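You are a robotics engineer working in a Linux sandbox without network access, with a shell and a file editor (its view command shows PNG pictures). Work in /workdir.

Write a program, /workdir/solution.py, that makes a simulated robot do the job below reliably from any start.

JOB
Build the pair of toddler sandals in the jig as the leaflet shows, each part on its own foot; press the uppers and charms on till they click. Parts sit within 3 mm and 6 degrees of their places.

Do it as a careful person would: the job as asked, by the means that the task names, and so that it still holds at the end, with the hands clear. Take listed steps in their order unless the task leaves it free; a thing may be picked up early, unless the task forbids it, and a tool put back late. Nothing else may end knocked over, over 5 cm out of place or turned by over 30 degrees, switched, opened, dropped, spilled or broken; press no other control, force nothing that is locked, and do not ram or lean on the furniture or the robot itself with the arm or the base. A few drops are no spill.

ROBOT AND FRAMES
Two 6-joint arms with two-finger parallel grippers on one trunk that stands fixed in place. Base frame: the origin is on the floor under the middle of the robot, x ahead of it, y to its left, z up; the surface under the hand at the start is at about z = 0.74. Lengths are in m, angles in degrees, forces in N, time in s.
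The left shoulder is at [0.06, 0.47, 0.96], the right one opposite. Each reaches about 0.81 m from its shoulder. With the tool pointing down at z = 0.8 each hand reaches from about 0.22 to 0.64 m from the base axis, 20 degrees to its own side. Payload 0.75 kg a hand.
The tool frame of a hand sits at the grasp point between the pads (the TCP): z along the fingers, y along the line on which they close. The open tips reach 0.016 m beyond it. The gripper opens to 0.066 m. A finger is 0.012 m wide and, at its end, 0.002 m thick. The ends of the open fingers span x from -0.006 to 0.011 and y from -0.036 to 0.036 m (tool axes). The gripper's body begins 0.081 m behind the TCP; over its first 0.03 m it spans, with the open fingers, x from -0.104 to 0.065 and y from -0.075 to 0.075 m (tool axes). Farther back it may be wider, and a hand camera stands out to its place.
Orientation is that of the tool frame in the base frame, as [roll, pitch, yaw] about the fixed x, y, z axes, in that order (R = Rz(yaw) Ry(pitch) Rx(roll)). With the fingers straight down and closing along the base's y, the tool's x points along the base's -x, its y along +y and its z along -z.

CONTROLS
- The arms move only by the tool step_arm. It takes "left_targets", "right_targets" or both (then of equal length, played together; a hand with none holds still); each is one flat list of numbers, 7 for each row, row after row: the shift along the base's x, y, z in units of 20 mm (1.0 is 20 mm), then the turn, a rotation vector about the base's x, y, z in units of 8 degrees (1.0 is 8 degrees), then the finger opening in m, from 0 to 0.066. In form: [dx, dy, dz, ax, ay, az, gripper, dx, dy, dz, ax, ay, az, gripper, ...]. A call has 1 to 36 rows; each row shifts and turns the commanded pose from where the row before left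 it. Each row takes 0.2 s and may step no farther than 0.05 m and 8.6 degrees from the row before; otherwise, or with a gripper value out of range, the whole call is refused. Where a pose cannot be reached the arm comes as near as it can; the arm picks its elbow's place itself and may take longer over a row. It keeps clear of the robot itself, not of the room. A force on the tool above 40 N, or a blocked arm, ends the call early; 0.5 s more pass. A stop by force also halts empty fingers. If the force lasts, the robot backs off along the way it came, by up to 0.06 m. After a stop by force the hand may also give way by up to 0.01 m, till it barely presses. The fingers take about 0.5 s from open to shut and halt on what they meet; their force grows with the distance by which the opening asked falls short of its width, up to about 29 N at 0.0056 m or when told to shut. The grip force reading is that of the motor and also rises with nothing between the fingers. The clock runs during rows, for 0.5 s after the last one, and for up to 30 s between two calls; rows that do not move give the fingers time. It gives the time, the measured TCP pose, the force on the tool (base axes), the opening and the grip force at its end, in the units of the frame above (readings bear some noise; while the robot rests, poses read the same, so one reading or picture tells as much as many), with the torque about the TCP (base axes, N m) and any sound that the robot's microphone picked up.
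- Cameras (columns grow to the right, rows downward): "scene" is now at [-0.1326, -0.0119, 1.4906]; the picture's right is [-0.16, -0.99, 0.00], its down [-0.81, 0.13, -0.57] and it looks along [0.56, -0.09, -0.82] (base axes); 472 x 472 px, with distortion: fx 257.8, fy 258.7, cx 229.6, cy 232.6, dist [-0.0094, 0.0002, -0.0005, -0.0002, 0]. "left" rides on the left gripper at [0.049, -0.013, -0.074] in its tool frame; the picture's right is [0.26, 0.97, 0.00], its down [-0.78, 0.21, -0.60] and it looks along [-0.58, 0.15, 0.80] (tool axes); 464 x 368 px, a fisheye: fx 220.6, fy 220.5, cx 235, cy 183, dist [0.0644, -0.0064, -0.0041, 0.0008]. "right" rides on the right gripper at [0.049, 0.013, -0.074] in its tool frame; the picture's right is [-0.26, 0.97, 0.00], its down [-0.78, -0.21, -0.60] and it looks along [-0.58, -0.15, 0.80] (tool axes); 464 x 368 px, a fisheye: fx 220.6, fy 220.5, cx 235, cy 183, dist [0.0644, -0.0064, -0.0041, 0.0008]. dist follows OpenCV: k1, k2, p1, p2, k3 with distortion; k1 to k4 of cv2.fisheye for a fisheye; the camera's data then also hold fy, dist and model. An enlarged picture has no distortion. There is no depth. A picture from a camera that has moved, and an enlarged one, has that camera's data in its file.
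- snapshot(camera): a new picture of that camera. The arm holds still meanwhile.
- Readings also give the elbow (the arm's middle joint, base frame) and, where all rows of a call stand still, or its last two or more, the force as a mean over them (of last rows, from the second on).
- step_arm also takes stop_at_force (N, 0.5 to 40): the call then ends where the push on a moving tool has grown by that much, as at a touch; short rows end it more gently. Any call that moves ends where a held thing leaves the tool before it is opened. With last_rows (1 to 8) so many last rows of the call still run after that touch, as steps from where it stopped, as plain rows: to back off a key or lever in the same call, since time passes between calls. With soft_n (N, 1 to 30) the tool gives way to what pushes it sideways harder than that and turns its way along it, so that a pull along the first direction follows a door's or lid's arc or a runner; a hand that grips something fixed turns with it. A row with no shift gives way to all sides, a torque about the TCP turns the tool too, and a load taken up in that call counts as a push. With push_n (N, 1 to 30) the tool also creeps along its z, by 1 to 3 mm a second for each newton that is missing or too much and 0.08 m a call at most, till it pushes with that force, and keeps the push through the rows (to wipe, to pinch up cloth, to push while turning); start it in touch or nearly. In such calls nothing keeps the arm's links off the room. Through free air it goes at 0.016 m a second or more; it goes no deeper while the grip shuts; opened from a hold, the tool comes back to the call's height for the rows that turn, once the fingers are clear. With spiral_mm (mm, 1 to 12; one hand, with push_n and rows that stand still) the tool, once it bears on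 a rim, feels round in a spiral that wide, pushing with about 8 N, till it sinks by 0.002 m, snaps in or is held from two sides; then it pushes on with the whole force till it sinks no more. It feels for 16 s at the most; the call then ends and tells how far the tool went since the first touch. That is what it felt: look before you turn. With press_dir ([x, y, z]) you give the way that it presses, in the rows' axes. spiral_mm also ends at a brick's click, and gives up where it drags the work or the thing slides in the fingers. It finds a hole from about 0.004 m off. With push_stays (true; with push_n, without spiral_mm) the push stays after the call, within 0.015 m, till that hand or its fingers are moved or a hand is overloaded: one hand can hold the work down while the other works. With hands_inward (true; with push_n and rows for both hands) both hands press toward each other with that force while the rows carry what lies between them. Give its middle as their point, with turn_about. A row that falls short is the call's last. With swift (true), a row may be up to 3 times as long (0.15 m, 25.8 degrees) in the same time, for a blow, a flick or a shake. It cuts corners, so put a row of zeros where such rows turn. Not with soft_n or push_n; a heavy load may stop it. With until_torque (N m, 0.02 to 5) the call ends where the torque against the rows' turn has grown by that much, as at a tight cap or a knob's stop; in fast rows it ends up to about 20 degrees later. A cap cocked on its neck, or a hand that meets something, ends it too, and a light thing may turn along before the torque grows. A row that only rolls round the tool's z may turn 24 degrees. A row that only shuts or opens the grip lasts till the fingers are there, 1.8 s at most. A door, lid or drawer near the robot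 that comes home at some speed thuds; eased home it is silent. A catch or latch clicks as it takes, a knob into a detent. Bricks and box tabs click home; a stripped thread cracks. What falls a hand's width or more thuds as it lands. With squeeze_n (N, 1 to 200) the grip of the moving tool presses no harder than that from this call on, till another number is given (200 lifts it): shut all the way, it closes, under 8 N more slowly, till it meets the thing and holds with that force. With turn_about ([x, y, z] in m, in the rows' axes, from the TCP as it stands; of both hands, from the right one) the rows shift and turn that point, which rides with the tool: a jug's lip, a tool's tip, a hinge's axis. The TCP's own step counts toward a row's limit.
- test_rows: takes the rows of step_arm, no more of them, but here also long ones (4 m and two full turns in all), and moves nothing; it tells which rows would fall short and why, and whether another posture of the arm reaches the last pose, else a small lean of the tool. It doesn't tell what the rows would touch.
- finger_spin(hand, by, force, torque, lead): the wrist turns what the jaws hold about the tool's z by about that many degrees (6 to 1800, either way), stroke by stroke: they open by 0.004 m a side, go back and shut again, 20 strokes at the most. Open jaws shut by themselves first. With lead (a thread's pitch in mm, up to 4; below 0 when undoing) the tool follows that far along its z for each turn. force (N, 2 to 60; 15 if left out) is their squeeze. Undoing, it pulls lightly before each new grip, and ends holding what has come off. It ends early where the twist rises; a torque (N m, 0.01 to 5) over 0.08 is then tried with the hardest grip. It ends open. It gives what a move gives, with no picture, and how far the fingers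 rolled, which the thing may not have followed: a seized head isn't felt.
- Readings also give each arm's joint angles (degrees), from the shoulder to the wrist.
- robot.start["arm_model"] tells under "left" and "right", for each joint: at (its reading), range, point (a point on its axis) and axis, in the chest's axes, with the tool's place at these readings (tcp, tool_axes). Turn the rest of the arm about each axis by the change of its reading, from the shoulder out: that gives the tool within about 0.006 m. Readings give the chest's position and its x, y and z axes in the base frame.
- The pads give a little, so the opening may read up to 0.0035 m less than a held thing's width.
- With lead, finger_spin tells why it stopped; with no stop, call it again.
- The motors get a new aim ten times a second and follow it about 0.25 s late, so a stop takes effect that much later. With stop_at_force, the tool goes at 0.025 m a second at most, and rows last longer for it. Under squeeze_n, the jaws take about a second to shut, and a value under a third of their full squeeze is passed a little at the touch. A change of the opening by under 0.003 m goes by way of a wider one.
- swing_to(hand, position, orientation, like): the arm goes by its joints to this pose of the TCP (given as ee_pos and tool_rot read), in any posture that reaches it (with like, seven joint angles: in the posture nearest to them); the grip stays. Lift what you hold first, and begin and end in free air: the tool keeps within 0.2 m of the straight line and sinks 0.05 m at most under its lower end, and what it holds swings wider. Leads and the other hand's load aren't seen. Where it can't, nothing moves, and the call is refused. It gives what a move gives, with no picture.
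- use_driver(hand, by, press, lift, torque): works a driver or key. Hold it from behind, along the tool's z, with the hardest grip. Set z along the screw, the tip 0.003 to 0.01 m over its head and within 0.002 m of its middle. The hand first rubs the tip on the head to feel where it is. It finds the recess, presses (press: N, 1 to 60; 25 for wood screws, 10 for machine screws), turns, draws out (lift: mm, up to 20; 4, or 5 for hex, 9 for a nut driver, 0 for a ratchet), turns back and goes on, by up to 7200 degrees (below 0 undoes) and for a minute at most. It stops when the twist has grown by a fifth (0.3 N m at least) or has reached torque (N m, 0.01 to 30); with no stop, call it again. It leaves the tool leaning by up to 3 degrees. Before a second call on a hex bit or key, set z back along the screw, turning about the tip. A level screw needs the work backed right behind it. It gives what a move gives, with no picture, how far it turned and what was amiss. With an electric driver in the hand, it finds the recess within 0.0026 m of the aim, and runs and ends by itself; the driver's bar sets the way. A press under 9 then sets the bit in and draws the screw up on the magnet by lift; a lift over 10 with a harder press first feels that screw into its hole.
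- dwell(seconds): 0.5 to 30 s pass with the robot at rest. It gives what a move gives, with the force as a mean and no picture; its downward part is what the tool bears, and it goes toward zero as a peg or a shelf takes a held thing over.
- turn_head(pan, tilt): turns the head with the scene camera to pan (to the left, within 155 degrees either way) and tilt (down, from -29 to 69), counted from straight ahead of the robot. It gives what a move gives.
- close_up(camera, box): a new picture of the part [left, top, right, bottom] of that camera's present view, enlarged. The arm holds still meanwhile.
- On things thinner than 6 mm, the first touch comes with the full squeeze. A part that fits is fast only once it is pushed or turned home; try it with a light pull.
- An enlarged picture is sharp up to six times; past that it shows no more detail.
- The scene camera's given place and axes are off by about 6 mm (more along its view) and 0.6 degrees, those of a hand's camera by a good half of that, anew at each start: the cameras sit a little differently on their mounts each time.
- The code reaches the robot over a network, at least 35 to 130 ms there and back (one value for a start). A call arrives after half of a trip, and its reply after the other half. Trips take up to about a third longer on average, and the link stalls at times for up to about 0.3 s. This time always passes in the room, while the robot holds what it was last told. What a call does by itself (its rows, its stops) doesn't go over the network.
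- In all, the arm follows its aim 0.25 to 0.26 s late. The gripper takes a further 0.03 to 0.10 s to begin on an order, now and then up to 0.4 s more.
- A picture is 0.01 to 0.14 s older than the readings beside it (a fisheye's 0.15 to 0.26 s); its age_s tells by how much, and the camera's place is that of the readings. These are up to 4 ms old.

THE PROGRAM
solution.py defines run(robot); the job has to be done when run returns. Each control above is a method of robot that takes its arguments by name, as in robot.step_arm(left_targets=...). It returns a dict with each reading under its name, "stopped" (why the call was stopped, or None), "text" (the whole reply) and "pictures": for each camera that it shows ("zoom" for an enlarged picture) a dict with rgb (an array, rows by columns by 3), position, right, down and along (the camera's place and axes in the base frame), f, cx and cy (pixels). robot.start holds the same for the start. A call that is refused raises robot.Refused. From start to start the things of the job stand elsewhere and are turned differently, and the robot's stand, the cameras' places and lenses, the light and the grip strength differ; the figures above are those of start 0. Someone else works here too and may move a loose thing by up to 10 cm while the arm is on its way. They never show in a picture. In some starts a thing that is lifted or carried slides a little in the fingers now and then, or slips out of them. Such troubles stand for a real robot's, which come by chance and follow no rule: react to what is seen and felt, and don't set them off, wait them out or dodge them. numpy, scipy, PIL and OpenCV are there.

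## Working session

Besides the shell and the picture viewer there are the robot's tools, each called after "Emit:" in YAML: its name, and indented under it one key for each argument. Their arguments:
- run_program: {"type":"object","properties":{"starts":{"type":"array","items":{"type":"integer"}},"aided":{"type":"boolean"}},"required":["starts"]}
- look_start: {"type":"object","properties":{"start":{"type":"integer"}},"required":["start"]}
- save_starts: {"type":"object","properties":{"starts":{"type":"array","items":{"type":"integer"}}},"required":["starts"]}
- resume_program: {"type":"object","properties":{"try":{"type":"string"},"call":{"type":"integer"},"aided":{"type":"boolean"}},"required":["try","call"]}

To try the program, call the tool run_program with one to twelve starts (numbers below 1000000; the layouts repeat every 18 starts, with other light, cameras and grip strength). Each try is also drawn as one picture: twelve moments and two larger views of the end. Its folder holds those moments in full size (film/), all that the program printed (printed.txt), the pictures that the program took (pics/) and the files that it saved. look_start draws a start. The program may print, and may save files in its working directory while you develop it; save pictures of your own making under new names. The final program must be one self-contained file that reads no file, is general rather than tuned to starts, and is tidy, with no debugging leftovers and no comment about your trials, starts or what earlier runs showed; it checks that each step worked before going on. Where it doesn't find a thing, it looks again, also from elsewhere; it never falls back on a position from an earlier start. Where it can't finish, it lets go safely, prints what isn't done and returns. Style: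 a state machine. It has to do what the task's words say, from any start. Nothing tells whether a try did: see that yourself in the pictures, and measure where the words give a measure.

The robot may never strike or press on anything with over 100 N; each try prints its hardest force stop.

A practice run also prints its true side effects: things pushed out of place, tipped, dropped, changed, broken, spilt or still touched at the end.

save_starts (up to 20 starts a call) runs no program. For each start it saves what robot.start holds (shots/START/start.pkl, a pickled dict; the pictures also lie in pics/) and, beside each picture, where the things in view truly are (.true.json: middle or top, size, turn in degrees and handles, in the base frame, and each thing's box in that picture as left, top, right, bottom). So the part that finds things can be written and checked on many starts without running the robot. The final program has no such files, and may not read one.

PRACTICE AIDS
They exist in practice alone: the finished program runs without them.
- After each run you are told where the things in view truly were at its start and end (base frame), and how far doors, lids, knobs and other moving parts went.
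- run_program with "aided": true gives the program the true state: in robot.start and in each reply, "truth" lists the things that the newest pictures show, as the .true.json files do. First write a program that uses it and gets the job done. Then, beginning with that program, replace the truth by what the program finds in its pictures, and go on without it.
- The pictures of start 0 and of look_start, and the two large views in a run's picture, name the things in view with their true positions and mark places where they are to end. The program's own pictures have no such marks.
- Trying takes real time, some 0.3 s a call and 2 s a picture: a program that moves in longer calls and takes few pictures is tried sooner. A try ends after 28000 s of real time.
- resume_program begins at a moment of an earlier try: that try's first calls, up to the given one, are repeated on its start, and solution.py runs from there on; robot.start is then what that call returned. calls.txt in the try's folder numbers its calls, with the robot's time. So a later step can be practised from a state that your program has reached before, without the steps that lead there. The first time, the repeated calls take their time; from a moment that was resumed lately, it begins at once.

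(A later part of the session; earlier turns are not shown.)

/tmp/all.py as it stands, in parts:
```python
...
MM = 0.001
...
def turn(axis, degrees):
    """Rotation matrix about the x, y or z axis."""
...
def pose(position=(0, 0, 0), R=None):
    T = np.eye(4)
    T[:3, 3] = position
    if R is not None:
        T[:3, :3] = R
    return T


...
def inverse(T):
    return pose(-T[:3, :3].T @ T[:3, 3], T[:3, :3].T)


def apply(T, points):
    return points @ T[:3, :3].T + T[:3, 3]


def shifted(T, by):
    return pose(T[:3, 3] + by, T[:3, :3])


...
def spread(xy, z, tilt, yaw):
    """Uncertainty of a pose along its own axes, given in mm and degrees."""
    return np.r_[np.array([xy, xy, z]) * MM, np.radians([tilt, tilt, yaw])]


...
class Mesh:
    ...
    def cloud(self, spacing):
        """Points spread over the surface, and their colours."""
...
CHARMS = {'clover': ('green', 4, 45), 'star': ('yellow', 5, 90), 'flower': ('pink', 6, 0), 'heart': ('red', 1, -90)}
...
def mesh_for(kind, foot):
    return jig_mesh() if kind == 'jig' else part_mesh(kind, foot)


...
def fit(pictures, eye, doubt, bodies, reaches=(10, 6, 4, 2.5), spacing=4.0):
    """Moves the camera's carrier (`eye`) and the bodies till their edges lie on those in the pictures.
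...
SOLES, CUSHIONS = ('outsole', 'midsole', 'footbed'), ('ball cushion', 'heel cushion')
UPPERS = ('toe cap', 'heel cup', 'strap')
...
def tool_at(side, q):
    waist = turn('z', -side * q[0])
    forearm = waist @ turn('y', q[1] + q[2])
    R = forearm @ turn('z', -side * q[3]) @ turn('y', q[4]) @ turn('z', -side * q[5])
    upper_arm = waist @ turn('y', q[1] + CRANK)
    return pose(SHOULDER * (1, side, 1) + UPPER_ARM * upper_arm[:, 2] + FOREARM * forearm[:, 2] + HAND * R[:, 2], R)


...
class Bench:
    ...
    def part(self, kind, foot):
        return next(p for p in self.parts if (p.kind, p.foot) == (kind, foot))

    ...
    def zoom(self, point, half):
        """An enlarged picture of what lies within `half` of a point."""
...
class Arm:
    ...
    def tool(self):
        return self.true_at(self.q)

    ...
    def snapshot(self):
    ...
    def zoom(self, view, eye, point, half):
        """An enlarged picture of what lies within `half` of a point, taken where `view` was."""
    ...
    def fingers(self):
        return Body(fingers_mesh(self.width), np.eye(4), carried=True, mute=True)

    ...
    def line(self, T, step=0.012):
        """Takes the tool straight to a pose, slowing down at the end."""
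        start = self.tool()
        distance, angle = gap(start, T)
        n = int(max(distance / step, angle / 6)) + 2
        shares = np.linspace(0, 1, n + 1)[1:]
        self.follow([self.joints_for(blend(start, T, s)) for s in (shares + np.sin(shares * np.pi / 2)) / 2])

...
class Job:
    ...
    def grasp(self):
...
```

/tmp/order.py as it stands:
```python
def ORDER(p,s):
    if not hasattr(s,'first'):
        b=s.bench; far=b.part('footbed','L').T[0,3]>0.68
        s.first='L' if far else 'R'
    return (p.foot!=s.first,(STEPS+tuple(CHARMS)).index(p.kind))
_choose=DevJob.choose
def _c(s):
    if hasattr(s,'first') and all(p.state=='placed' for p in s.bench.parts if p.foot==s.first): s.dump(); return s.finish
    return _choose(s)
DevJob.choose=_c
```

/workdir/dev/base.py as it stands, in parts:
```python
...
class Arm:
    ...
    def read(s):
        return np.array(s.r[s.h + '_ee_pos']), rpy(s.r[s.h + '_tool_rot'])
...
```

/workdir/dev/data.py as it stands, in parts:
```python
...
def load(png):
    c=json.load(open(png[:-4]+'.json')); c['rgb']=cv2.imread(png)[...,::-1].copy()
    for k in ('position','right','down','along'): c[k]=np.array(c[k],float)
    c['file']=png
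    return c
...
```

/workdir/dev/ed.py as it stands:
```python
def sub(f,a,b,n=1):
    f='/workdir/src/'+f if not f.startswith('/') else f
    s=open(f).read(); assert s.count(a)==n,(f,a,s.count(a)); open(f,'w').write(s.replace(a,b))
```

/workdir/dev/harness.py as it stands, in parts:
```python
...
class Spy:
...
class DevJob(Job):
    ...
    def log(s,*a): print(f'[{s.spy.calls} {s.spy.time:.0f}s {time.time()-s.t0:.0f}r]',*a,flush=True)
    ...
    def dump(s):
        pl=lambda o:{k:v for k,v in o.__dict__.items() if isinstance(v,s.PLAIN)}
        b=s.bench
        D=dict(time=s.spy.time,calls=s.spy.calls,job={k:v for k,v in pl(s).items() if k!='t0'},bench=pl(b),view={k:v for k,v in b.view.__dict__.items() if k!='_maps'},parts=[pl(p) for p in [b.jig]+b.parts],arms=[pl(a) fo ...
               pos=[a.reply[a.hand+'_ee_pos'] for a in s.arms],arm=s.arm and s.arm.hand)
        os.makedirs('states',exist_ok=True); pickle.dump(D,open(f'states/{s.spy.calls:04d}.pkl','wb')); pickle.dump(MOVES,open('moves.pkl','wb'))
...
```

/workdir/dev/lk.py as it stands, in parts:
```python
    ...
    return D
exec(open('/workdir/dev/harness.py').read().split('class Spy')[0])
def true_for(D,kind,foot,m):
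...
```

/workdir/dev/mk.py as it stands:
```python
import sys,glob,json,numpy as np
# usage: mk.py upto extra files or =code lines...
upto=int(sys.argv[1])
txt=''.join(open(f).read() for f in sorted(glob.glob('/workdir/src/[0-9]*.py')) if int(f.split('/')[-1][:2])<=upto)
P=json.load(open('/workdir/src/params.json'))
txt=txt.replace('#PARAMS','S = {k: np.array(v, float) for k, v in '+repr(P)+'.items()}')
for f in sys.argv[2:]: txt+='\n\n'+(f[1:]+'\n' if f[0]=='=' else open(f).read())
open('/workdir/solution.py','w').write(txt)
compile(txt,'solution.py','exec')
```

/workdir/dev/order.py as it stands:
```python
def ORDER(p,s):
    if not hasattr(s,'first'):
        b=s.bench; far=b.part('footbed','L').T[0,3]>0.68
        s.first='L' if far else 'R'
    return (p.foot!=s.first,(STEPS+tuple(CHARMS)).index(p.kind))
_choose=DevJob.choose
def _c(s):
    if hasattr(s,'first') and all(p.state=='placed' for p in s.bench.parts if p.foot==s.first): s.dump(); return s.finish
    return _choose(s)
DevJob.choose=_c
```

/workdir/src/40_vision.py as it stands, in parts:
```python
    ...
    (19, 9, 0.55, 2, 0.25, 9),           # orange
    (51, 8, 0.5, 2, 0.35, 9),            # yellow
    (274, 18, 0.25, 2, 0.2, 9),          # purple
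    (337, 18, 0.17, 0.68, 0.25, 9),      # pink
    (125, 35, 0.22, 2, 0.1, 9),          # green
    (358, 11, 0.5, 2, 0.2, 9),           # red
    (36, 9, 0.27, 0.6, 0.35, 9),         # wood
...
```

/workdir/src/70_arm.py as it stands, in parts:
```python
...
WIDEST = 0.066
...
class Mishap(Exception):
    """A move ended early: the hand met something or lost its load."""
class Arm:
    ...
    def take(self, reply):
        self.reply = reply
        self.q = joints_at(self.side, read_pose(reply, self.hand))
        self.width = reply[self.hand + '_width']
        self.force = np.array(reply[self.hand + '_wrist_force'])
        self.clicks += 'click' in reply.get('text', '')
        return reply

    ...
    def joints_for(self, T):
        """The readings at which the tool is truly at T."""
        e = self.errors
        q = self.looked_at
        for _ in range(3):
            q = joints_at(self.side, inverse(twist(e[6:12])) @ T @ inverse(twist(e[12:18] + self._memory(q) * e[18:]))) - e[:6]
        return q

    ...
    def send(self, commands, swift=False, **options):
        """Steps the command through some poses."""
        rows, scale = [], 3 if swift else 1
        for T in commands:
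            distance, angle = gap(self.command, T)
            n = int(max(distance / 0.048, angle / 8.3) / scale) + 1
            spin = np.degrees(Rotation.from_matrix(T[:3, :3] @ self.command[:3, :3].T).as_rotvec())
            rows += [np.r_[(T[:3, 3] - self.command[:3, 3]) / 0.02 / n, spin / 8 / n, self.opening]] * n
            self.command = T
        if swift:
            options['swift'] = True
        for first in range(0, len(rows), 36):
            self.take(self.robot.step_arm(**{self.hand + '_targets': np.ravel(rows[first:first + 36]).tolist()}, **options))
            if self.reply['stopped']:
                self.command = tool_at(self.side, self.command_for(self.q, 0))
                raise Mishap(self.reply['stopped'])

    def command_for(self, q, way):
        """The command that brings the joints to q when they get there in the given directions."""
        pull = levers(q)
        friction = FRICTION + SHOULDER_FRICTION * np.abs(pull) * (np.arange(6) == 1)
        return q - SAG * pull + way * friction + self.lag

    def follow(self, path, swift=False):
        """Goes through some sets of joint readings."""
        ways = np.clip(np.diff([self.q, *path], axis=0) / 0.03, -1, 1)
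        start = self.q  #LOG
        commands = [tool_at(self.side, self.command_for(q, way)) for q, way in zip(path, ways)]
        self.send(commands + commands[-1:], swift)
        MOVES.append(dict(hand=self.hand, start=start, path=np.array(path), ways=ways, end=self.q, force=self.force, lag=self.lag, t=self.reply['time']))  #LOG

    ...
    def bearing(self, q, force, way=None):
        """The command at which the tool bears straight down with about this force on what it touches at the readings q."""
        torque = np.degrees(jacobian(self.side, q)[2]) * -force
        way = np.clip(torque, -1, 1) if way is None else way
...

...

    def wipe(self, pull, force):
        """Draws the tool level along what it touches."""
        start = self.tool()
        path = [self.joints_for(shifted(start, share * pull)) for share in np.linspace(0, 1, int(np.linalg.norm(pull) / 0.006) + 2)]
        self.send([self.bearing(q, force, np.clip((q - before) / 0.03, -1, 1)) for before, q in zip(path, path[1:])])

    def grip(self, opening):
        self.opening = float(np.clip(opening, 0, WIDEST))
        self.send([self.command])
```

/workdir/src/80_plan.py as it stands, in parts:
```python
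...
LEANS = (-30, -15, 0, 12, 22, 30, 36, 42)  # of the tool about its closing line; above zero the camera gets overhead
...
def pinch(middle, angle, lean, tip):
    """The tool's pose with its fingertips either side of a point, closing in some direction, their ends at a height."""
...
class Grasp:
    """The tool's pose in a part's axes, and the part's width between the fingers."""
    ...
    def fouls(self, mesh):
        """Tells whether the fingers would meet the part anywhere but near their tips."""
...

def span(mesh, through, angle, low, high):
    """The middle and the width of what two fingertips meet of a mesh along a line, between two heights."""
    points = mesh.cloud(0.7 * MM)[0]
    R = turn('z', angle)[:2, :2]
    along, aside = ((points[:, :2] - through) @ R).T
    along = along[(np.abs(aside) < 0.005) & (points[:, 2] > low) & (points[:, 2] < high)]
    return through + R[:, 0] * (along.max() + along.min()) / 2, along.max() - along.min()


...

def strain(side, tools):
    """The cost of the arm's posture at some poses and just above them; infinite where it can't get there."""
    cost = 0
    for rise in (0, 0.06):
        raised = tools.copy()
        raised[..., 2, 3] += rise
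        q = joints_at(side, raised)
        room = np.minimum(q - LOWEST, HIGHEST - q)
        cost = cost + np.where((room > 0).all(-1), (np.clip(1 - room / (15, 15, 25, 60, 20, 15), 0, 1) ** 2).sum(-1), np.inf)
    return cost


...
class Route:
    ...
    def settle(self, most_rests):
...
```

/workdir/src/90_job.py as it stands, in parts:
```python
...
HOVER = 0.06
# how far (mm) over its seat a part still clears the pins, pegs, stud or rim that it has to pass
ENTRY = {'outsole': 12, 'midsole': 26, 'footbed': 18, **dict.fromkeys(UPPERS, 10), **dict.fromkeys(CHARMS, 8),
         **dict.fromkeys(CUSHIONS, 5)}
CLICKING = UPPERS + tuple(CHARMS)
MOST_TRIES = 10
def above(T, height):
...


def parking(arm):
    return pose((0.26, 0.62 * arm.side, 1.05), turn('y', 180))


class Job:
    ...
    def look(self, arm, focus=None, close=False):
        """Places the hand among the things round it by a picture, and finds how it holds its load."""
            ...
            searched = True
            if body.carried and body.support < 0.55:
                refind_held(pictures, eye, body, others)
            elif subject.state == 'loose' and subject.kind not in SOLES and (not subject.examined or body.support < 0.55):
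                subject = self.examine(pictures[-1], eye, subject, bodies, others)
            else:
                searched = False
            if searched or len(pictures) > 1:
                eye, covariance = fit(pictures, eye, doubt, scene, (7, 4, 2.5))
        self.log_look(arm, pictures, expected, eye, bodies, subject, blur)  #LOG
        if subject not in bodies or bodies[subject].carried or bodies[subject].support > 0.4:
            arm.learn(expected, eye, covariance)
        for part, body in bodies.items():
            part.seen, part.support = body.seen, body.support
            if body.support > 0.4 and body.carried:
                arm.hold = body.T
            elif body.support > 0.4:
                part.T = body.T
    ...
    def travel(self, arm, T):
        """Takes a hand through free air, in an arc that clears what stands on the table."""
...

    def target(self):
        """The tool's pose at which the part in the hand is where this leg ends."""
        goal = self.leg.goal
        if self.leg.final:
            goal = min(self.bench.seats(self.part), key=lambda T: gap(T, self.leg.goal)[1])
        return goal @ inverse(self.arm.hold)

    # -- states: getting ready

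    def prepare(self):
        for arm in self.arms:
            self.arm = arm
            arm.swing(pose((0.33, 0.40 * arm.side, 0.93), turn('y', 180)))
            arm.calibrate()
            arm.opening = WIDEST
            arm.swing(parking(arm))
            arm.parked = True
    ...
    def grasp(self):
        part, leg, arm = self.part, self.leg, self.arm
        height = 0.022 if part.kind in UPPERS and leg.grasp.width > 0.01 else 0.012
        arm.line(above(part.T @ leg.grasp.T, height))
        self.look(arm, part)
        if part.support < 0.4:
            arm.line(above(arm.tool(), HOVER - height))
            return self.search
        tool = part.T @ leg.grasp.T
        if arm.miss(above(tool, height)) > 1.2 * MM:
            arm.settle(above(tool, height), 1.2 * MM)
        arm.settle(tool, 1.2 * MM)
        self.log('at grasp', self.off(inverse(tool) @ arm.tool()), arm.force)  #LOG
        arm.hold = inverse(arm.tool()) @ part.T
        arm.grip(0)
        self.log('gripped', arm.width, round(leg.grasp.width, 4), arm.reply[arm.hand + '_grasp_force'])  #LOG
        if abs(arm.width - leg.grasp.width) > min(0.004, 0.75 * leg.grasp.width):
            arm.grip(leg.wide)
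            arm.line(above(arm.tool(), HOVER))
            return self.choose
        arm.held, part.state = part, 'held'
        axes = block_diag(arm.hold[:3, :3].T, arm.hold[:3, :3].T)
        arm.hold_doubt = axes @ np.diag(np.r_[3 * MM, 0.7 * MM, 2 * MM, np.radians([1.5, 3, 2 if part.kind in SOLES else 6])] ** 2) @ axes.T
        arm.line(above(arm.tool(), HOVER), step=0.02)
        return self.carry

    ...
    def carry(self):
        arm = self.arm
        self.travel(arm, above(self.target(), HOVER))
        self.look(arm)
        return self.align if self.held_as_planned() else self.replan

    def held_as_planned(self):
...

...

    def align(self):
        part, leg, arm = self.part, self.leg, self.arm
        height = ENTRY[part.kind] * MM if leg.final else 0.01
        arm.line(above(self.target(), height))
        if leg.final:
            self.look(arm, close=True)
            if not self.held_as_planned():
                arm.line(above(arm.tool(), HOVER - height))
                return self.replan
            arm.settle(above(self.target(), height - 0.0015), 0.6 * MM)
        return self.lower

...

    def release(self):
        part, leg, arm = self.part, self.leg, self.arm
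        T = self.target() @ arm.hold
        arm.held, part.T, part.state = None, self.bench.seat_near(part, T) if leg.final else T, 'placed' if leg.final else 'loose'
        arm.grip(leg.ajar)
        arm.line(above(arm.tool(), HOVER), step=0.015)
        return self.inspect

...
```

View /tmp/a.png

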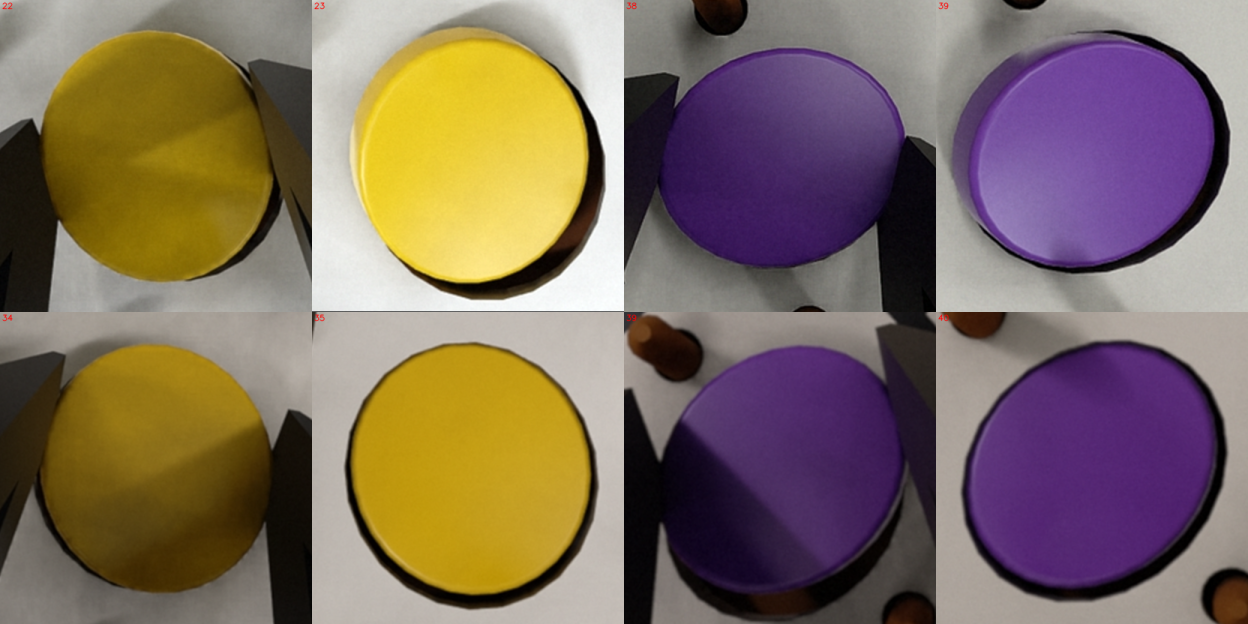

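```bash
cd /workdir; python3 - <<'E'
exec(open('dev/ed.py').read())
sub('40_vision.py',"(51, 8, 0.5, 2, 0.35, 9),            # yellow","(50, 9, 0.45, 2, 0.15, 9),           # yellow")
sub('40_vision.py',"(274, 18, 0.25, 2, 0.2, 9),          # purple","(274, 20, 0.22, 2, 0.08, 9),         # purple")
sub('40_vision.py',"(337, 18, 0.17, 0.68, 0.25, 9),      # pink","(340, 20, 0.17, 0.68, 0.15, 9),      # pink")
sub('40_vision.py',"(358, 11, 0.5, 2, 0.2, 9),           # red","(358, 11, 0.5, 2, 0.12, 9),          # red")
sub('70_arm.py',"self.clicks += 'click' in reply.get('text', '')","self.clicks += any(sound in str(reply.get('heard')) for sound in ('snap', 'click'))")
sub('70_arm.py','''        rows, scale = [], 3 if swift else 1
''','''        if not np.isfinite(commands).all():
            raise Mishap('a pose is out of reach')
        rows, scale = [], 3 if swift else 1
''')
sub('70_arm.py','''        """Goes through some sets of joint readings."""''','''        """Goes through some sets of joint readings, and ends on a command that lets no joint creep on."""''')
sub('70_arm.py',"self.send(commands + commands[-1:], swift)","self.send(commands + commands[-1:] * 3 + [tool_at(self.side, self.command_for(path[-1], 0))], swift)")
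s=open('src/70_arm.py').read()
a=s.index("    def wipe("); b=s.index("    def grip(")
s=s[:a]+'''    def rub(self, start, shifts, force):
        """Draws the tool through some shifts from a pose, bearing on what it touches."""
        path = [self.q] + [self.joints_for(shifted(start, shift)) for shift in shifts]
        self.send([self.bearing(q, force, np.clip((q - before) / 0.03, -1, 1)) for before, q in zip(path, path[1:])])

    def wiggle(self, centre, radius, force):
        """Feels round a pose in a spiral, out and in again."""
        t = np.linspace(0, 1, 34)
        self.rub(centre, (radius * np.sin(np.pi * t) * np.array([np.cos(7 * np.pi * t), np.sin(7 * np.pi * t), 0 * t])).T, force)

'''+s[b:]
open('src/70_arm.py','w').write(s)

# grasps for any lie
s=open('src/80_plan.py').read()
a=s.index("def span("); b=s.index("def strain(")
s=s[:a]+'''def span(points, through, angle, low, high):
    """The middle and the width of what two fingertips meet of some points along a line, between two heights."""
    R = turn('z', angle)[:2, :2]
    along, aside = ((points[:, :2] - through) @ R).T
    along = along[(np.abs(aside) < 0.005) & (points[:, 2] > low) & (points[:, 2] < high)]
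    if not len(along):
        return through, 0.0
    return through + R[:, 0] * (along.max() + along.min()) / 2, along.max() - along.min()


def grip_lines(kind):
    """Lines along which the fingers may close: a point (mm), a direction, the tips' height (mm) and a cost."""
    if kind in SOLES:
        return [(-2, -19, 2, 1.5, 0), (-2, -13, 0, 1.5, 0.4), (-2, -27, 2, 1.5, 0.4), (-2, -37, 2, 1.5, 2), (-2, -58, 0, 1.5, 4)]
    if kind in CUSHIONS:  # near its long axis an oval tends to turn in the grip
        return [(0, 0, angle, 3.8, 0.6 * abs(np.sin(np.radians(angle)))) for angle in range(0, 180, 15)]
    if kind in UPPERS:
        return [{'toe cap': (0, -6, 3, 2, 0), 'heel cup': (0, -2, 0, 6, 0), 'strap': (0, 0, -4, 2, 0)}[kind]]
    # a charm lies stillest between the fingers where it is narrowest
    mesh = mesh_for(kind, 'L')
    middle = mesh.middle[:2] * (kind == 'heart')
    angles = np.arange(0, 180, 6)
    widths = np.array([span(mesh.cloud(0.7 * MM)[0], middle, angle, 0, 1)[1] for angle in angles])
    return [(*(middle / MM), angle, 1.5, 1.5 * (width - widths.min()) / MM) for angle, width in zip(angles, widths)]


@lru_cache(maxsize=None)
def grasps_for(kind, foot):
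    """An upper may also be taken with one finger higher than the other, which gives the arm more reach."""
    mesh, mirror = mesh_for(kind, foot), 1 if foot == 'L' else -1
    grasps, leans = [], (22, 28, 34) if kind in CUSHIONS else LEANS
    for roll in (0, -9, 9) if kind in UPPERS else (0,):
        rolled = pose(R=turn('y', roll))
        points = apply(rolled, mesh.cloud(0.7 * MM)[0])
        for x, y, angle, tip, cost in grip_lines(kind):
            tip = (tip + 0.5 * abs(roll)) * MM
            middle, width = span(points, np.array([x * mirror, y]) * MM, angle * mirror, tip, tip + 6 * MM)
            grasps += [Grasp(inverse(rolled) @ pinch(middle, angle * mirror + about, lean, tip), width,
                             cost + abs(roll) / 2 + ((lean - 26) / 22) ** 2) for about in (0, 180) for lean in leans]
    return [grasp for grasp in grasps if grasp.width < WIDEST - 0.004 and not grasp.fouls(mesh)]


'''+s[b:]
open('src/80_plan.py','w').write(s)
E
python3 dev/t_plan.py v 6 12 17 | grep -E "NONE|toe cap|strap|heel cup" | cut -c1-250
```

```text
  NONE 6 left footbed [0.74 0.35] 146 src[0, 0, 0] dst[26, 25, 25]
   left toe cap (np.float32(14.3), [('right', 30, 0.7, [0.36, -0.34], 61), ('right', 30, 0.7, [0.38, -0.01], 61), ('left', 35, 3.0, [0.38, -0.01], 61), ('left', 35, 3.9, [0.61, 0.04], 61)])
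   right toe cap (np.float32(9.9), [('left', 22, 0.7, [0.5, 0.44], 61), ('left', 22, 0.7, [0.35, -0.05], 61), ('right', 42, 1.1, [0.35, -0.05], 61), ('right', 42, 1.3, [0.61, -0.07], 61)])
   left heel cup (np.float32(6.8), [('right', 35, 2.8, [0.41, -0.24], 50), ('right', 35, 4.0, [0.51, 0.05], 50)])
   right heel cup (np.float32(6.7), [('left', 22, 0.2, [0.59, 0.27], 49), ('left', 22, 0.2, [0.34, -0.05], 49), ('right', 22, 0.2, [0.34, -0.05], 49), ('right', 22, 0.2, [0.51, -0.07], 49)])
   left strap (np.float32(8.0), [('left', 12, 0.7, [0.39, 0.07], 58), ('left', 12, 0.5, [0.36, 0.26], 58), ('left', 36, 0.4, [0.36, 0.26], 58), ('left', 36, 0.5, [0.57, 0.04], 58)])
   right strap (np.float32(7.7), [('right', 12, 3.8, [0.58, -0.4], 59), ('right', 12, 3.9, [0.57, -0.07], 59)])
   Louts:l2 Routs:rr1 Lmids:rrl3 Rmids:lr4 Lbc:l2 Rbc:r2 Lhc:r1 Rhc:r0 Lfoot:NONE Rfoot:r0 Ltc:rl4 Rtc:lr1 Lhc:r4 Rhc:lr0 Lstra:ll1 Rstra:r4 Lclov:rl2 Lstar:l0 Rflow:lr1 Rhear:rr0 13
   left toe cap (np.float32(14.2), [('right', 22, 0.7, [0.41, -0.42], 61), ('right', 22, 0.7, [0.35, -0.04], 61), ('left', 41, 3.2, [0.35, -0.04], 61), ('left', 41, 3.7, [0.62, 0.04], 61)])
   right toe cap (np.float32(10.2), [('left', 22, 0.7, [0.41, 0.35], 61), ('left', 22, 0.7, [0.38, 0.03], 61), ('right', 42, 1.1, [0.38, 0.03], 61), ('right', 42, 1.6, [0.62, -0.07], 61)])
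   left heel cup (np.float32(6.6), [('right', 41, 2.8, [0.41, -0.29], 50), ('right', 41, 3.8, [0.52, 0.04], 50)])
   right heel cup (np.float32(6.7), [('left', 22, 0.2, [0.42, 0.19], 49), ('left', 22, 0.2, [0.36, -0.05], 49), ('right', 22, 0.2, [0.36, -0.05], 49), ('right', 22, 0.2, [0.52, -0.07], 49)])
   left strap (np.float32(7.8), [('left', 41, 4.1, [0.66, 0.46], 59), ('left', 41, 3.7, [0.57, 0.04], 59)])
   right strap (np.float32(7.1), [('right', 30, 0.3, [0.65, -0.48], 58), ('right', 30, 0.3, [0.46, -0.54], 58), ('right', 30, 0.3, [0.46, -0.54], 58), ('right', 30, 0.3, [0.57, -0.07], 58)])
   left toe cap (np.float32(14.0), [('right', 30, 0.7, [0.51, -0.3], 61), ('right', 30, 0.7, [0.38, -0.01], 61), ('left', 41, 3.2, [0.38, -0.01], 61), ('left', 41, 3.4, [0.61, 0.04], 61)])
   right toe cap (np.float32(10.1), [('left', 22, 0.7, [0.4, 0.46], 61), ('left', 22, 0.7, [0.35, 0.15], 61), ('right', 42, 1.6, [0.35, 0.15], 61), ('right', 42, 1.2, [0.61, -0.07], 61)])
   left heel cup (np.float32(6.1), [('right', 41, 2.7, [0.35, -0.1], 50), ('right', 41, 3.4, [0.51, 0.04], 50)])
   right heel cup (np.float32(6.7), [('left', 22, 0.2, [0.42, 0.22], 49), ('left', 22, 0.2, [0.34, -0.05], 49), ('right', 22, 0.2, [0.34, -0.05], 49), ('right', 22, 0.2, [0.51, -0.07], 49)])
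   left strap (np.float32(0.8), [('left', 36, 0.4, [0.48, 0.49], 58), ('left', 36, 0.5, [0.56, 0.04], 58)])
   right strap (np.float32(0.5), [('right', 30, 0.3, [0.37, -0.42], 58), ('right', 30, 0.2, [0.56, -0.07], 58)])
```

```bash
cd /workdir; python3 - <<'E'
exec(open('dev/ed.py').read())
sub('80_plan.py',"cost + abs(roll) / 2 +","cost + 0.8 * abs(roll) +")
sub('90_job.py','''# how far (mm) over its seat a part still clears the pins, pegs, stud or rim that it has to pass
ENTRY = {'outsole': 12, 'midsole': 26, 'footbed': 18, **dict.fromkeys(UPPERS, 10), **dict.fromkeys(CHARMS, 8),
         **dict.fromkeys(CUSHIONS, 5)}
''','''# how far above the pose at which it is let go a part meets the pins, pegs, stud or rim that it has to pass
MOUTH = {'outsole': 0.009, 'midsole': 0.0228, 'footbed': 0.0148, **dict.fromkeys(UPPERS, 0.0068),
         **dict.fromkeys(CHARMS, 0.005), **dict.fromkeys(CUSHIONS, 0.0026)}
''')
sub('90_job.py','''                eye, covariance = fit(pictures, eye, doubt, scene, (7, 4, 2.5))
        self.log_look''','''                eye, covariance = fit(pictures, eye, doubt, scene, (10, 7, 4, 2.5))
        self.log_look''')
sub('90_job.py','''        axes = block_diag(arm.hold[:3, :3].T, arm.hold[:3, :3].T)
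        arm.hold_doubt = axes @ np.diag(np.r_[3 * MM, 0.7 * MM, 2 * MM, np.radians([1.5, 3, 2 if part.kind in SOLES else 6])] ** 2) @ axes.T
''','''        arm.hold_doubt = hold_doubt(part, arm.hold)
''')
sub('90_job.py','''def parking(arm):''','''def hold_doubt(part, hold):
    """How far a picture may correct the pose of a part between the fingers. A small one hardly shows its depth and tilt."""
    if part.mesh.radius < 0.02:
        return np.diag(spread(2, 0.1, 0.1, 15) ** 2)
    axes = block_diag(hold[:3, :3].T, hold[:3, :3].T)
    return axes @ np.diag(np.r_[3 * MM, 0.7 * MM, 2 * MM, np.radians([1.5, 3, 2 if part.kind in SOLES else 6])] ** 2) @ axes.T


def parking(arm):''')
s=open('src/90_job.py').read()
a=s.index("    def align(self):"); b=s.index("    def release(self):")
s=s[:a]+'''    def set_down(self):
        arm, target = self.arm, self.target()
        arm.line(above(target, 0.008))
        arm.line(target, step=0.004)
        self.log('set down', (arm.tool() - target)[:3, 3] / MM, arm.force)  #LOG
        return self.back_off if self.height() > 0.006 else self.release

    def align(self):
        arm, mouth = self.arm, MOUTH[self.part.kind]
        arm.clicks = 0
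        arm.line(above(self.target(), mouth + 0.004))
        self.look(arm, close=True)
        if not self.held_as_planned():
            arm.line(above(arm.tool(), HOVER))
            return self.replan
        arm.settle(above(self.target(), mouth + 0.002), 0.7 * MM)
        return self.insert

    def insert(self):
        """Lowers the part past what it has to pass, and feels for the way where it doesn't go in."""
        arm, kind, target = self.arm, self.part.kind, self.target()
        mouth = MOUTH[kind]
        probe = above(target, max(mouth - 0.006, -0.002))
        for radius in (0, 2 * MM, 3.2 * MM):
            if radius:
                arm.wiggle(above(target, self.height()), radius, 3.5)
                self.log('wiggled', (arm.tool() - above(target, mouth))[:3, 3] / MM, arm.force, arm.clicks)  #LOG
            elif kind in CUSHIONS:  # its hole is too shallow to tell by feel that it missed
                arm.line(above(target, mouth - MM), step=0.003)
                continue
            arm.line(probe, step=0.003)
            self.log('probed', (arm.tool() - above(target, mouth))[:3, 3] / MM, arm.force, arm.clicks)  #LOG
            if arm.clicks or mouth - self.height() > min(0.003, 0.7 * mouth):
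                break
        else:
            return self.back_off
        if kind in CLICKING:
            return self.press
        arm.line(target, step=0.004)
        self.log('lowered', (arm.tool() - target)[:3, 3] / MM, arm.force)  #LOG
        return self.release

    def press(self):
        arm, target = self.arm, self.target()
        for force in (5, 10, 16, 22):
            if not arm.clicks and force == 16:
                arm.wiggle(above(target, self.height()), 1.5 * MM, 7)
            if not arm.clicks:
                arm.press(arm.q, force)
                self.log('press', force, (arm.tool() - target)[:3, 3] / MM, arm.force, arm.width, arm.clicks)  #LOG
        arm.press(arm.q, 0)
        return self.release if arm.clicks else self.back_off

    def back_off(self):
        """The part doesn't go home: lifts it off for a new look."""
        self.part.tries += 2
        self.arm.line(above(self.target(), HOVER), step=0.008)
        return self.carry if self.part.tries < MOST_TRIES else self.replan

'''+s[b:]
s=s.replace('''        return self.align if self.held_as_planned() else self.replan
''','''        if not self.held_as_planned():
            return self.replan
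        return self.align if self.leg.final else self.set_down
''')
s=s.replace('''    # -- states: getting ready
''','''    def height(self):
        """How far the hand is above the end of this leg."""
        return (self.arm.tool() - self.target())[2, 3]

    # -- states: getting ready
''')
open('src/90_job.py','w').write(s)
E
cat > dev/exp9.py <<'E'
_carry=DevJob.carry
def _c2(s):
    if s.part.kind in CHARMS and not hasattr(s,'under'+s.part.kind):
        setattr(s,'under'+s.part.kind,1)
        arm=s.arm; other=[a for a in s.arms if a is not arm][0]; sd=arm.side
        arm.line(above(arm.tool(),0.1),step=0.03); back=arm.tool()
        best=None
        P=np.array([0.40,0.03*sd,0.98])
        for spin in range(0,360,20):
            T=pose(P,turn('x',-90*sd)@turn('z',spin))@inverse(arm.hold); c=strain(sd,T)
            if best is None or c<best[0]: best=(c,T)
        s.travel(arm,best[1]); best=None
        for spin in range(0,360,20):
          for up in (0,15,30):
            C=pose(P,turn('x',-(90+up)*sd)@turn('z',spin))@pose((0,0,-0.15)); T=C@inverse(other.mount); c=strain(other.side,T)+up/100
            if best is None or c<best[0]: best=(c,T)
        s.travel(other,best[1]); v=other.snapshot(); z=other.zoom(v,other.tool(),P,0.035)
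        cv2.imwrite(f'under_{s.part.kind}.png',z.raw[...,::-1]); pickle.dump((z,other.tool(),arm.tool()@arm.hold),open(f'under_{s.part.kind}.pkl','wb')) if 0 else None
        s.travel(other,parking(other)); s.travel(arm,back)
    return _carry(s)
DevJob.carry=_c2
E
grep -n "CHOOSE right flower" runs/015_start3/log.txt | head -2 | cut -c1-100; python3 dev/mk.py 99 dev/harness.py dev/order.py dev/exp9.py
```

```text
242:[339 487s 822r] CHOOSE right flower [('left', 22, 0.2, [0.32, 0.33], 19), ('left', 22, 0.2, [0.2
258:[359 516s 865r] CHOOSE right flower [('right', 30, 0.2, [0.28, 0.03], 19), ('right', 30, 0.2, [0
```

Emit:
resume_program:
  try: "015_start3"
  call: 339
  aided: true

```text
start 3: the program crashed; ended at 488 s after 0 calls; force stops 0; side effects: none; picture: runs/018_start3/film.png
truly, at the start (base frame, m): left outsole middle [0.526, 0.121, 0.755], turned -96.0 degrees; left midsole middle [0.535, -0.332, 0.744], turned -88.0 degrees; left footbed middle [0.568, 0.361, 0.744], turned 176.0 degrees; heel cushion middle [0.345, -0.022, 0.744], turned 101.0 degrees; ball cushion middle [0.351, 0.039, 0.744], turned -179.0 degrees; right outsole middle [0.608, -0.463, 0.755], turned -67.0 degrees; right midsole middle [0.522, 0.228, 0.744], turned -93.0 degrees; right footbed middle [0.533, -0.249, 0.744], turned -91.0 degrees; heel cushion middle [0.304, -0.111, 0.744], turned -126.0 degrees; ball cushion middle [0.308, 0.114, 0.744], turned -113.0 degrees; left toe cap middle [0.342, -0.444, 0.757], turned -167.0 degrees; clover charm middle [0.36, -0.09, 0.744], turned -134.0 degrees; left instep strap middle [0.328, 0.451, 0.762], turned 125.0 degrees; star charm middle [0.288, -0.043, 0.744], turned -147.0 degrees; left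 heel cup middle [0.39, -0.274, 0.76], turned 179.0 degrees; right toe cap middle [0.38, 0.22, 0.757], turned -94.0 degrees
truly, at the end (base frame, m): left outsole middle [0.526, 0.121, 0.755], turned -96.0 degrees; left midsole middle [0.535, -0.332, 0.744], turned -88.0 degrees; left footbed middle [0.568, 0.361, 0.744], turned 176.0 degrees; heel cushion middle [0.345, -0.022, 0.744], turned 101.0 degrees; ball cushion middle [0.539, -0.116, 0.762], turned 90.0 degrees; right midsole middle [0.51, -0.116, 0.762], turned -90.0 degrees; right footbed middle [0.509, -0.117, 0.77], turned -90.0 degrees; heel cushion middle [0.458, -0.117, 0.762], turned 90.0 degrees; ball cushion middle [0.308, 0.114, 0.744], turned -113.0 degrees; left toe cap middle [0.342, -0.444, 0.757], turned -167.0 degrees; clover charm middle [0.36, -0.09, 0.744], turned -134.0 degrees; left instep strap middle [0.328, 0.451, 0.762], turned 125.0 degrees; star charm middle [0.288, -0.043, 0.744], turned -147.0 degrees; left heel cup middle [0.39, -0.274, 0.76], turned 179.0 degrees; right toe cap middle [0.57, -0.116, 0.791], turned -89.0 degrees; flower charm middle [0.32, 0.334, 0.744], turned -22.0 degrees
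Traceback (most recent call last):
  File "solution.py", line 2071, in run
    spy=Spy(robot); job=DevJob(spy); job.spy=spy; job.t0=time.time()
                        ~~~~~~^^^^^
  File "solution.py", line 1621, in __init__
    self.arms = [Arm(robot, hand) for hand in SIDES]
                 ~~~^^^^^^^^^^^^^
  File "solution.py", line 1110, in __init__
    self.stated_mount = inverse(self.command) @ Picture(robot.start['pictures'][hand]).stated
                                                        ~~~~~~~~~~~~~~~~~~~~~~~^^^^^^
KeyError: 'left'
```

```bash
cd /workdir; python3 - <<'E'
exec(open('dev/ed.py').read())
sub('/workdir/dev/harness.py',"    spy=Spy(robot); job=DevJob(spy)","""    spy=Spy(robot)
    if robot.start['time']>0.5: spy.start=dict(robot.start,pictures=pickle.load(open('/workdir/shots/0/start.pkl','rb'))['pictures'])
    job=DevJob(spy)""")
E
python3 dev/mk.py 99 dev/harness.py dev/order.py dev/exp9.py
```

```text
(no output)
```

Emit:
resume_program:
  try: "015_start3"
  call: 339
  aided: true

```text
start 3: the program ran to its end; ended at 671 s after 91 calls; force stops 0; side effects: none; picture: runs/019_start3/film.png
truly, at the start (base frame, m): left outsole middle [0.526, 0.121, 0.755], turned -96.0 degrees; left midsole middle [0.535, -0.332, 0.744], turned -88.0 degrees; left footbed middle [0.568, 0.361, 0.744], turned 176.0 degrees; heel cushion middle [0.345, -0.022, 0.744], turned 101.0 degrees; ball cushion middle [0.351, 0.039, 0.744], turned -179.0 degrees; right outsole middle [0.608, -0.463, 0.755], turned -67.0 degrees; right midsole middle [0.522, 0.228, 0.744], turned -93.0 degrees; right footbed middle [0.533, -0.249, 0.744], turned -91.0 degrees; heel cushion middle [0.304, -0.111, 0.744], turned -126.0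 degrees; ball cushion middle [0.308, 0.114, 0.744], turned -113.0 degrees; left toe cap middle [0.342, -0.444, 0.757], turned -167.0 degrees; clover charm middle [0.36, -0.09, 0.744], turned -134.0 degrees; left instep strap middle [0.328, 0.451, 0.762], turned 125.0 degrees; star charm middle [0.288, -0.043, 0.744], turned -147.0 degrees; left heel cup middle [0.39, -0.274, 0.76], turned 179.0 degrees; right toe cap middle [0.38, 0.22, 0.757], turned -94.0 degrees
truly, at the end (base frame, m): left outsole middle [0.526, 0.121, 0.755], turned -96.0 degrees; left midsole middle [0.535, -0.332, 0.744], turned -88.0 degrees; left footbed middle [0.568, 0.361, 0.744], turned 176.0 degrees; heel cushion middle [0.345, -0.022, 0.744], turned 101.0 degrees; right outsole middle [0.511, -0.117, 0.765], turned -90.0 degrees; right midsole middle [0.511, -0.116, 0.762], turned -90.0 degrees; right footbed middle [0.51, -0.117, 0.77], turned -90.0 degrees; ball cushion middle [0.308, 0.114, 0.744], turned -113.0 degrees; left toe cap middle [0.342, -0.444, 0.757], turned -167.0 degrees; clover charm middle [0.36, -0.09, 0.744], turned -134.0 degrees; left instep strap middle [0.328, 0.451, 0.762], turned 125.0 degrees; star charm middle [0.288, -0.043, 0.744], turned -147.0 degrees; left heel cup middle [0.39, -0.274, 0.76], turned 179.0 degrees; right toe cap middle [0.57, -0.116, 0.791], turned -90.0 degrees; flower charm middle [0.562, -0.116, 0.808], turned -89.0 degrees; right instep strap middle [0.517, -0.117, 0.797], turned -90.0 degrees
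not done: left outsole, left midsole, left ball cushion, left heel cushion, left footbed, left toe cap, left heel cup, left strap, left clover, left star
```

```bash
cd /workdir; grep -v -E "look#|settle" runs/019_start3/log.txt | cut -c1-170; python3 -c "
import cv2,numpy as np
cv2.imwrite('/tmp/a.png',np.hstack([cv2.imread('runs/019_start3/under_'+k+'.png') for k in ('flower','heart')]))"
```

```text
RESTORE /workdir/runs/015_start3/states/0339.pkl 0.0011099019513593348
[339 488s 2r] CHOOSE right flower [('left', 22, 0.2, [0.32, 0.33], 20), ('left', 22, 0.2, [0.28, 0.03], 20), ('right', 30, 0.2, [0.28, 0.03], 20), ('right', 30, 0.2, [0.5
[343 497s 12r] examine right flower {'right flower': np.float64(1.02)} [ 0.    0.28 -0.   -0.   -0.   -0.05]
      focus 0.81/187 moved [ 0.1  -0.06 -0.    0.   -0.    0.03] true-est [-0.95 -0.4   0.  ] yaw 0.5 tilt 0
      focus 0.78/199 moved [ 0.21 -0.18 -0.    0.   -0.   -0.05] true-est [-1.23 -0.38  0.  ] yaw 0.5 tilt 0
[348 505s 21r] at grasp [ 1.03  0.11 -0.83  0.08  0.27 -0.13] [-1.9  0.1  3.9]
[349 506s 22r] gripped 0.0189 0.0199 30.9
      held 0.73/162 moved [-0.59  0.81 -0.    0.   -0.01 -0.05] true-est [-0.11 -0.58  2.45] yaw 0.3 tilt 1
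[362 536s 73r] set down [-0.33  1.15 -0.88] [ 0.   0.1 -0.1]
      focus 0.85/185 moved [-0.84  0.67 -0.    0.   -0.    0.13] true-est [-0.15  0.33  0.  ] yaw -0.1 tilt 0
[366 540s 80r] INSPECT right flower [-0.84  0.67 -0.    0.   -0.    0.13] 0.85
[366 540s 81r] CHOOSE right flower [('right', 30, 0.2, [0.28, 0.03], 20), ('right', 30, 0.2, [0.56, -0.12], 20)]
      focus 1.00/193 moved [-0.35 -0.53 -0.    0.    0.   -0.04] true-est [0.2  0.86 0.  ] yaw -0.1 tilt 0
      focus 0.94/195 moved [ 0.12 -0.16 -0.   -0.    0.   -0.06] true-est [0.07 1.02 0.  ] yaw -0.0 tilt 0
[375 559s 103r] at grasp [ 0.25 -0.66 -0.87  0.21 -0.13 -0.13] [-0.9 -1.4  1.5]
[376 560s 104r] gripped 0.0186 0.0199 30.7
      held 0.95/140 moved [-0.75 -0.14  0.   -0.02  0.02  0.11] true-est [0.27 3.14 1.42] yaw 0.1 tilt 2
      held 0.94/142 moved [-0.04  0.06  0.   -0.01  0.02 -0.01] true-est [0.02 2.33 1.98] yaw 0.5 tilt 2
[389 588s 157r] probed [-1.22 -0.31 -4.71] [-5.8 -2.7  1.3] 0
NEW KEYS {'heard': 'snap'}
   [390] TEXT heard: snap
[390 590s 162r] press 5 [-1.72 -0.31 -0.8 ] [2.8 1.7 6.3] 0.0186 1
      focus 0.99/179 moved [-1.46 -1.77 -1.38 -0.09  0.1   0.2 ] true-est [0.56 2.35 2.58] yaw 0.5 tilt 0
[395 594s 179r] INSPECT right flower [-1.46 -1.77 -1.38 -0.09  0.1   0.2 ] 0.99
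[395 594s 180r] CHOOSE right heart [('right', 30, 0.2, [0.45, -0.43], 18), ('right', 30, 0.4, [0.52, -0.12], 18)]
[398 603s 189r] examine right heart {'right heart': np.float64(1.19)} [ 1.34  0.27  0.   -0.    0.   -0.2 ]
      focus 0.94/160 moved [ 0.24  0.11  0.   -0.    0.    0.15] true-est [ 0.78  1.86 -0.  ] yaw -0.1 tilt 0
      focus 0.92/171 moved [-0.39 -0.18  0.   -0.    0.   -0.16] true-est [ 0.94  2.27 -0.  ] yaw 0.0 tilt 0
[404 612s 199r] at grasp [-0.33 -0.47  1.2   0.07  0.07 -0.12] [-0.9 -0.1 -0.8]
[405 613s 200r] gripped 0.0173 0.0181 30.7
      held 0.89/128 moved [ 1.58 -1.85  0.01  0.    0.01  0.87] 
      held 0.91/128 moved [-0.02 -0.    0.01  0.    0.01  0.11] 
[422 655s 275r] probed [ 0.32  0.15 -4.03] [-2.9 -2.8  3.7] 0
[423 656s 278r] press 5 [0.42 0.26 0.68] [ 0.8 -0.6  8.8] 0.0173 0
   [424] TEXT heard: snap
[424 657s 283r] press 10 [0.62 0.24 0.48] [ 0.8 -0.6 14.4] 0.017 1
   [425] TEXT heard: pop
      focus 0.94/163 moved [ 0.72  0.83  0.41  0.17  1.94 -0.37] 
[429 662s 299r] INSPECT right heart [ 0.72  0.83  0.41  0.17  1.94 -0.37] 0.94
not done: left outsole, left midsole, left ball cushion, left heel cushion, left footbed, left toe cap, left heel cup, left strap, left clover, left star
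```

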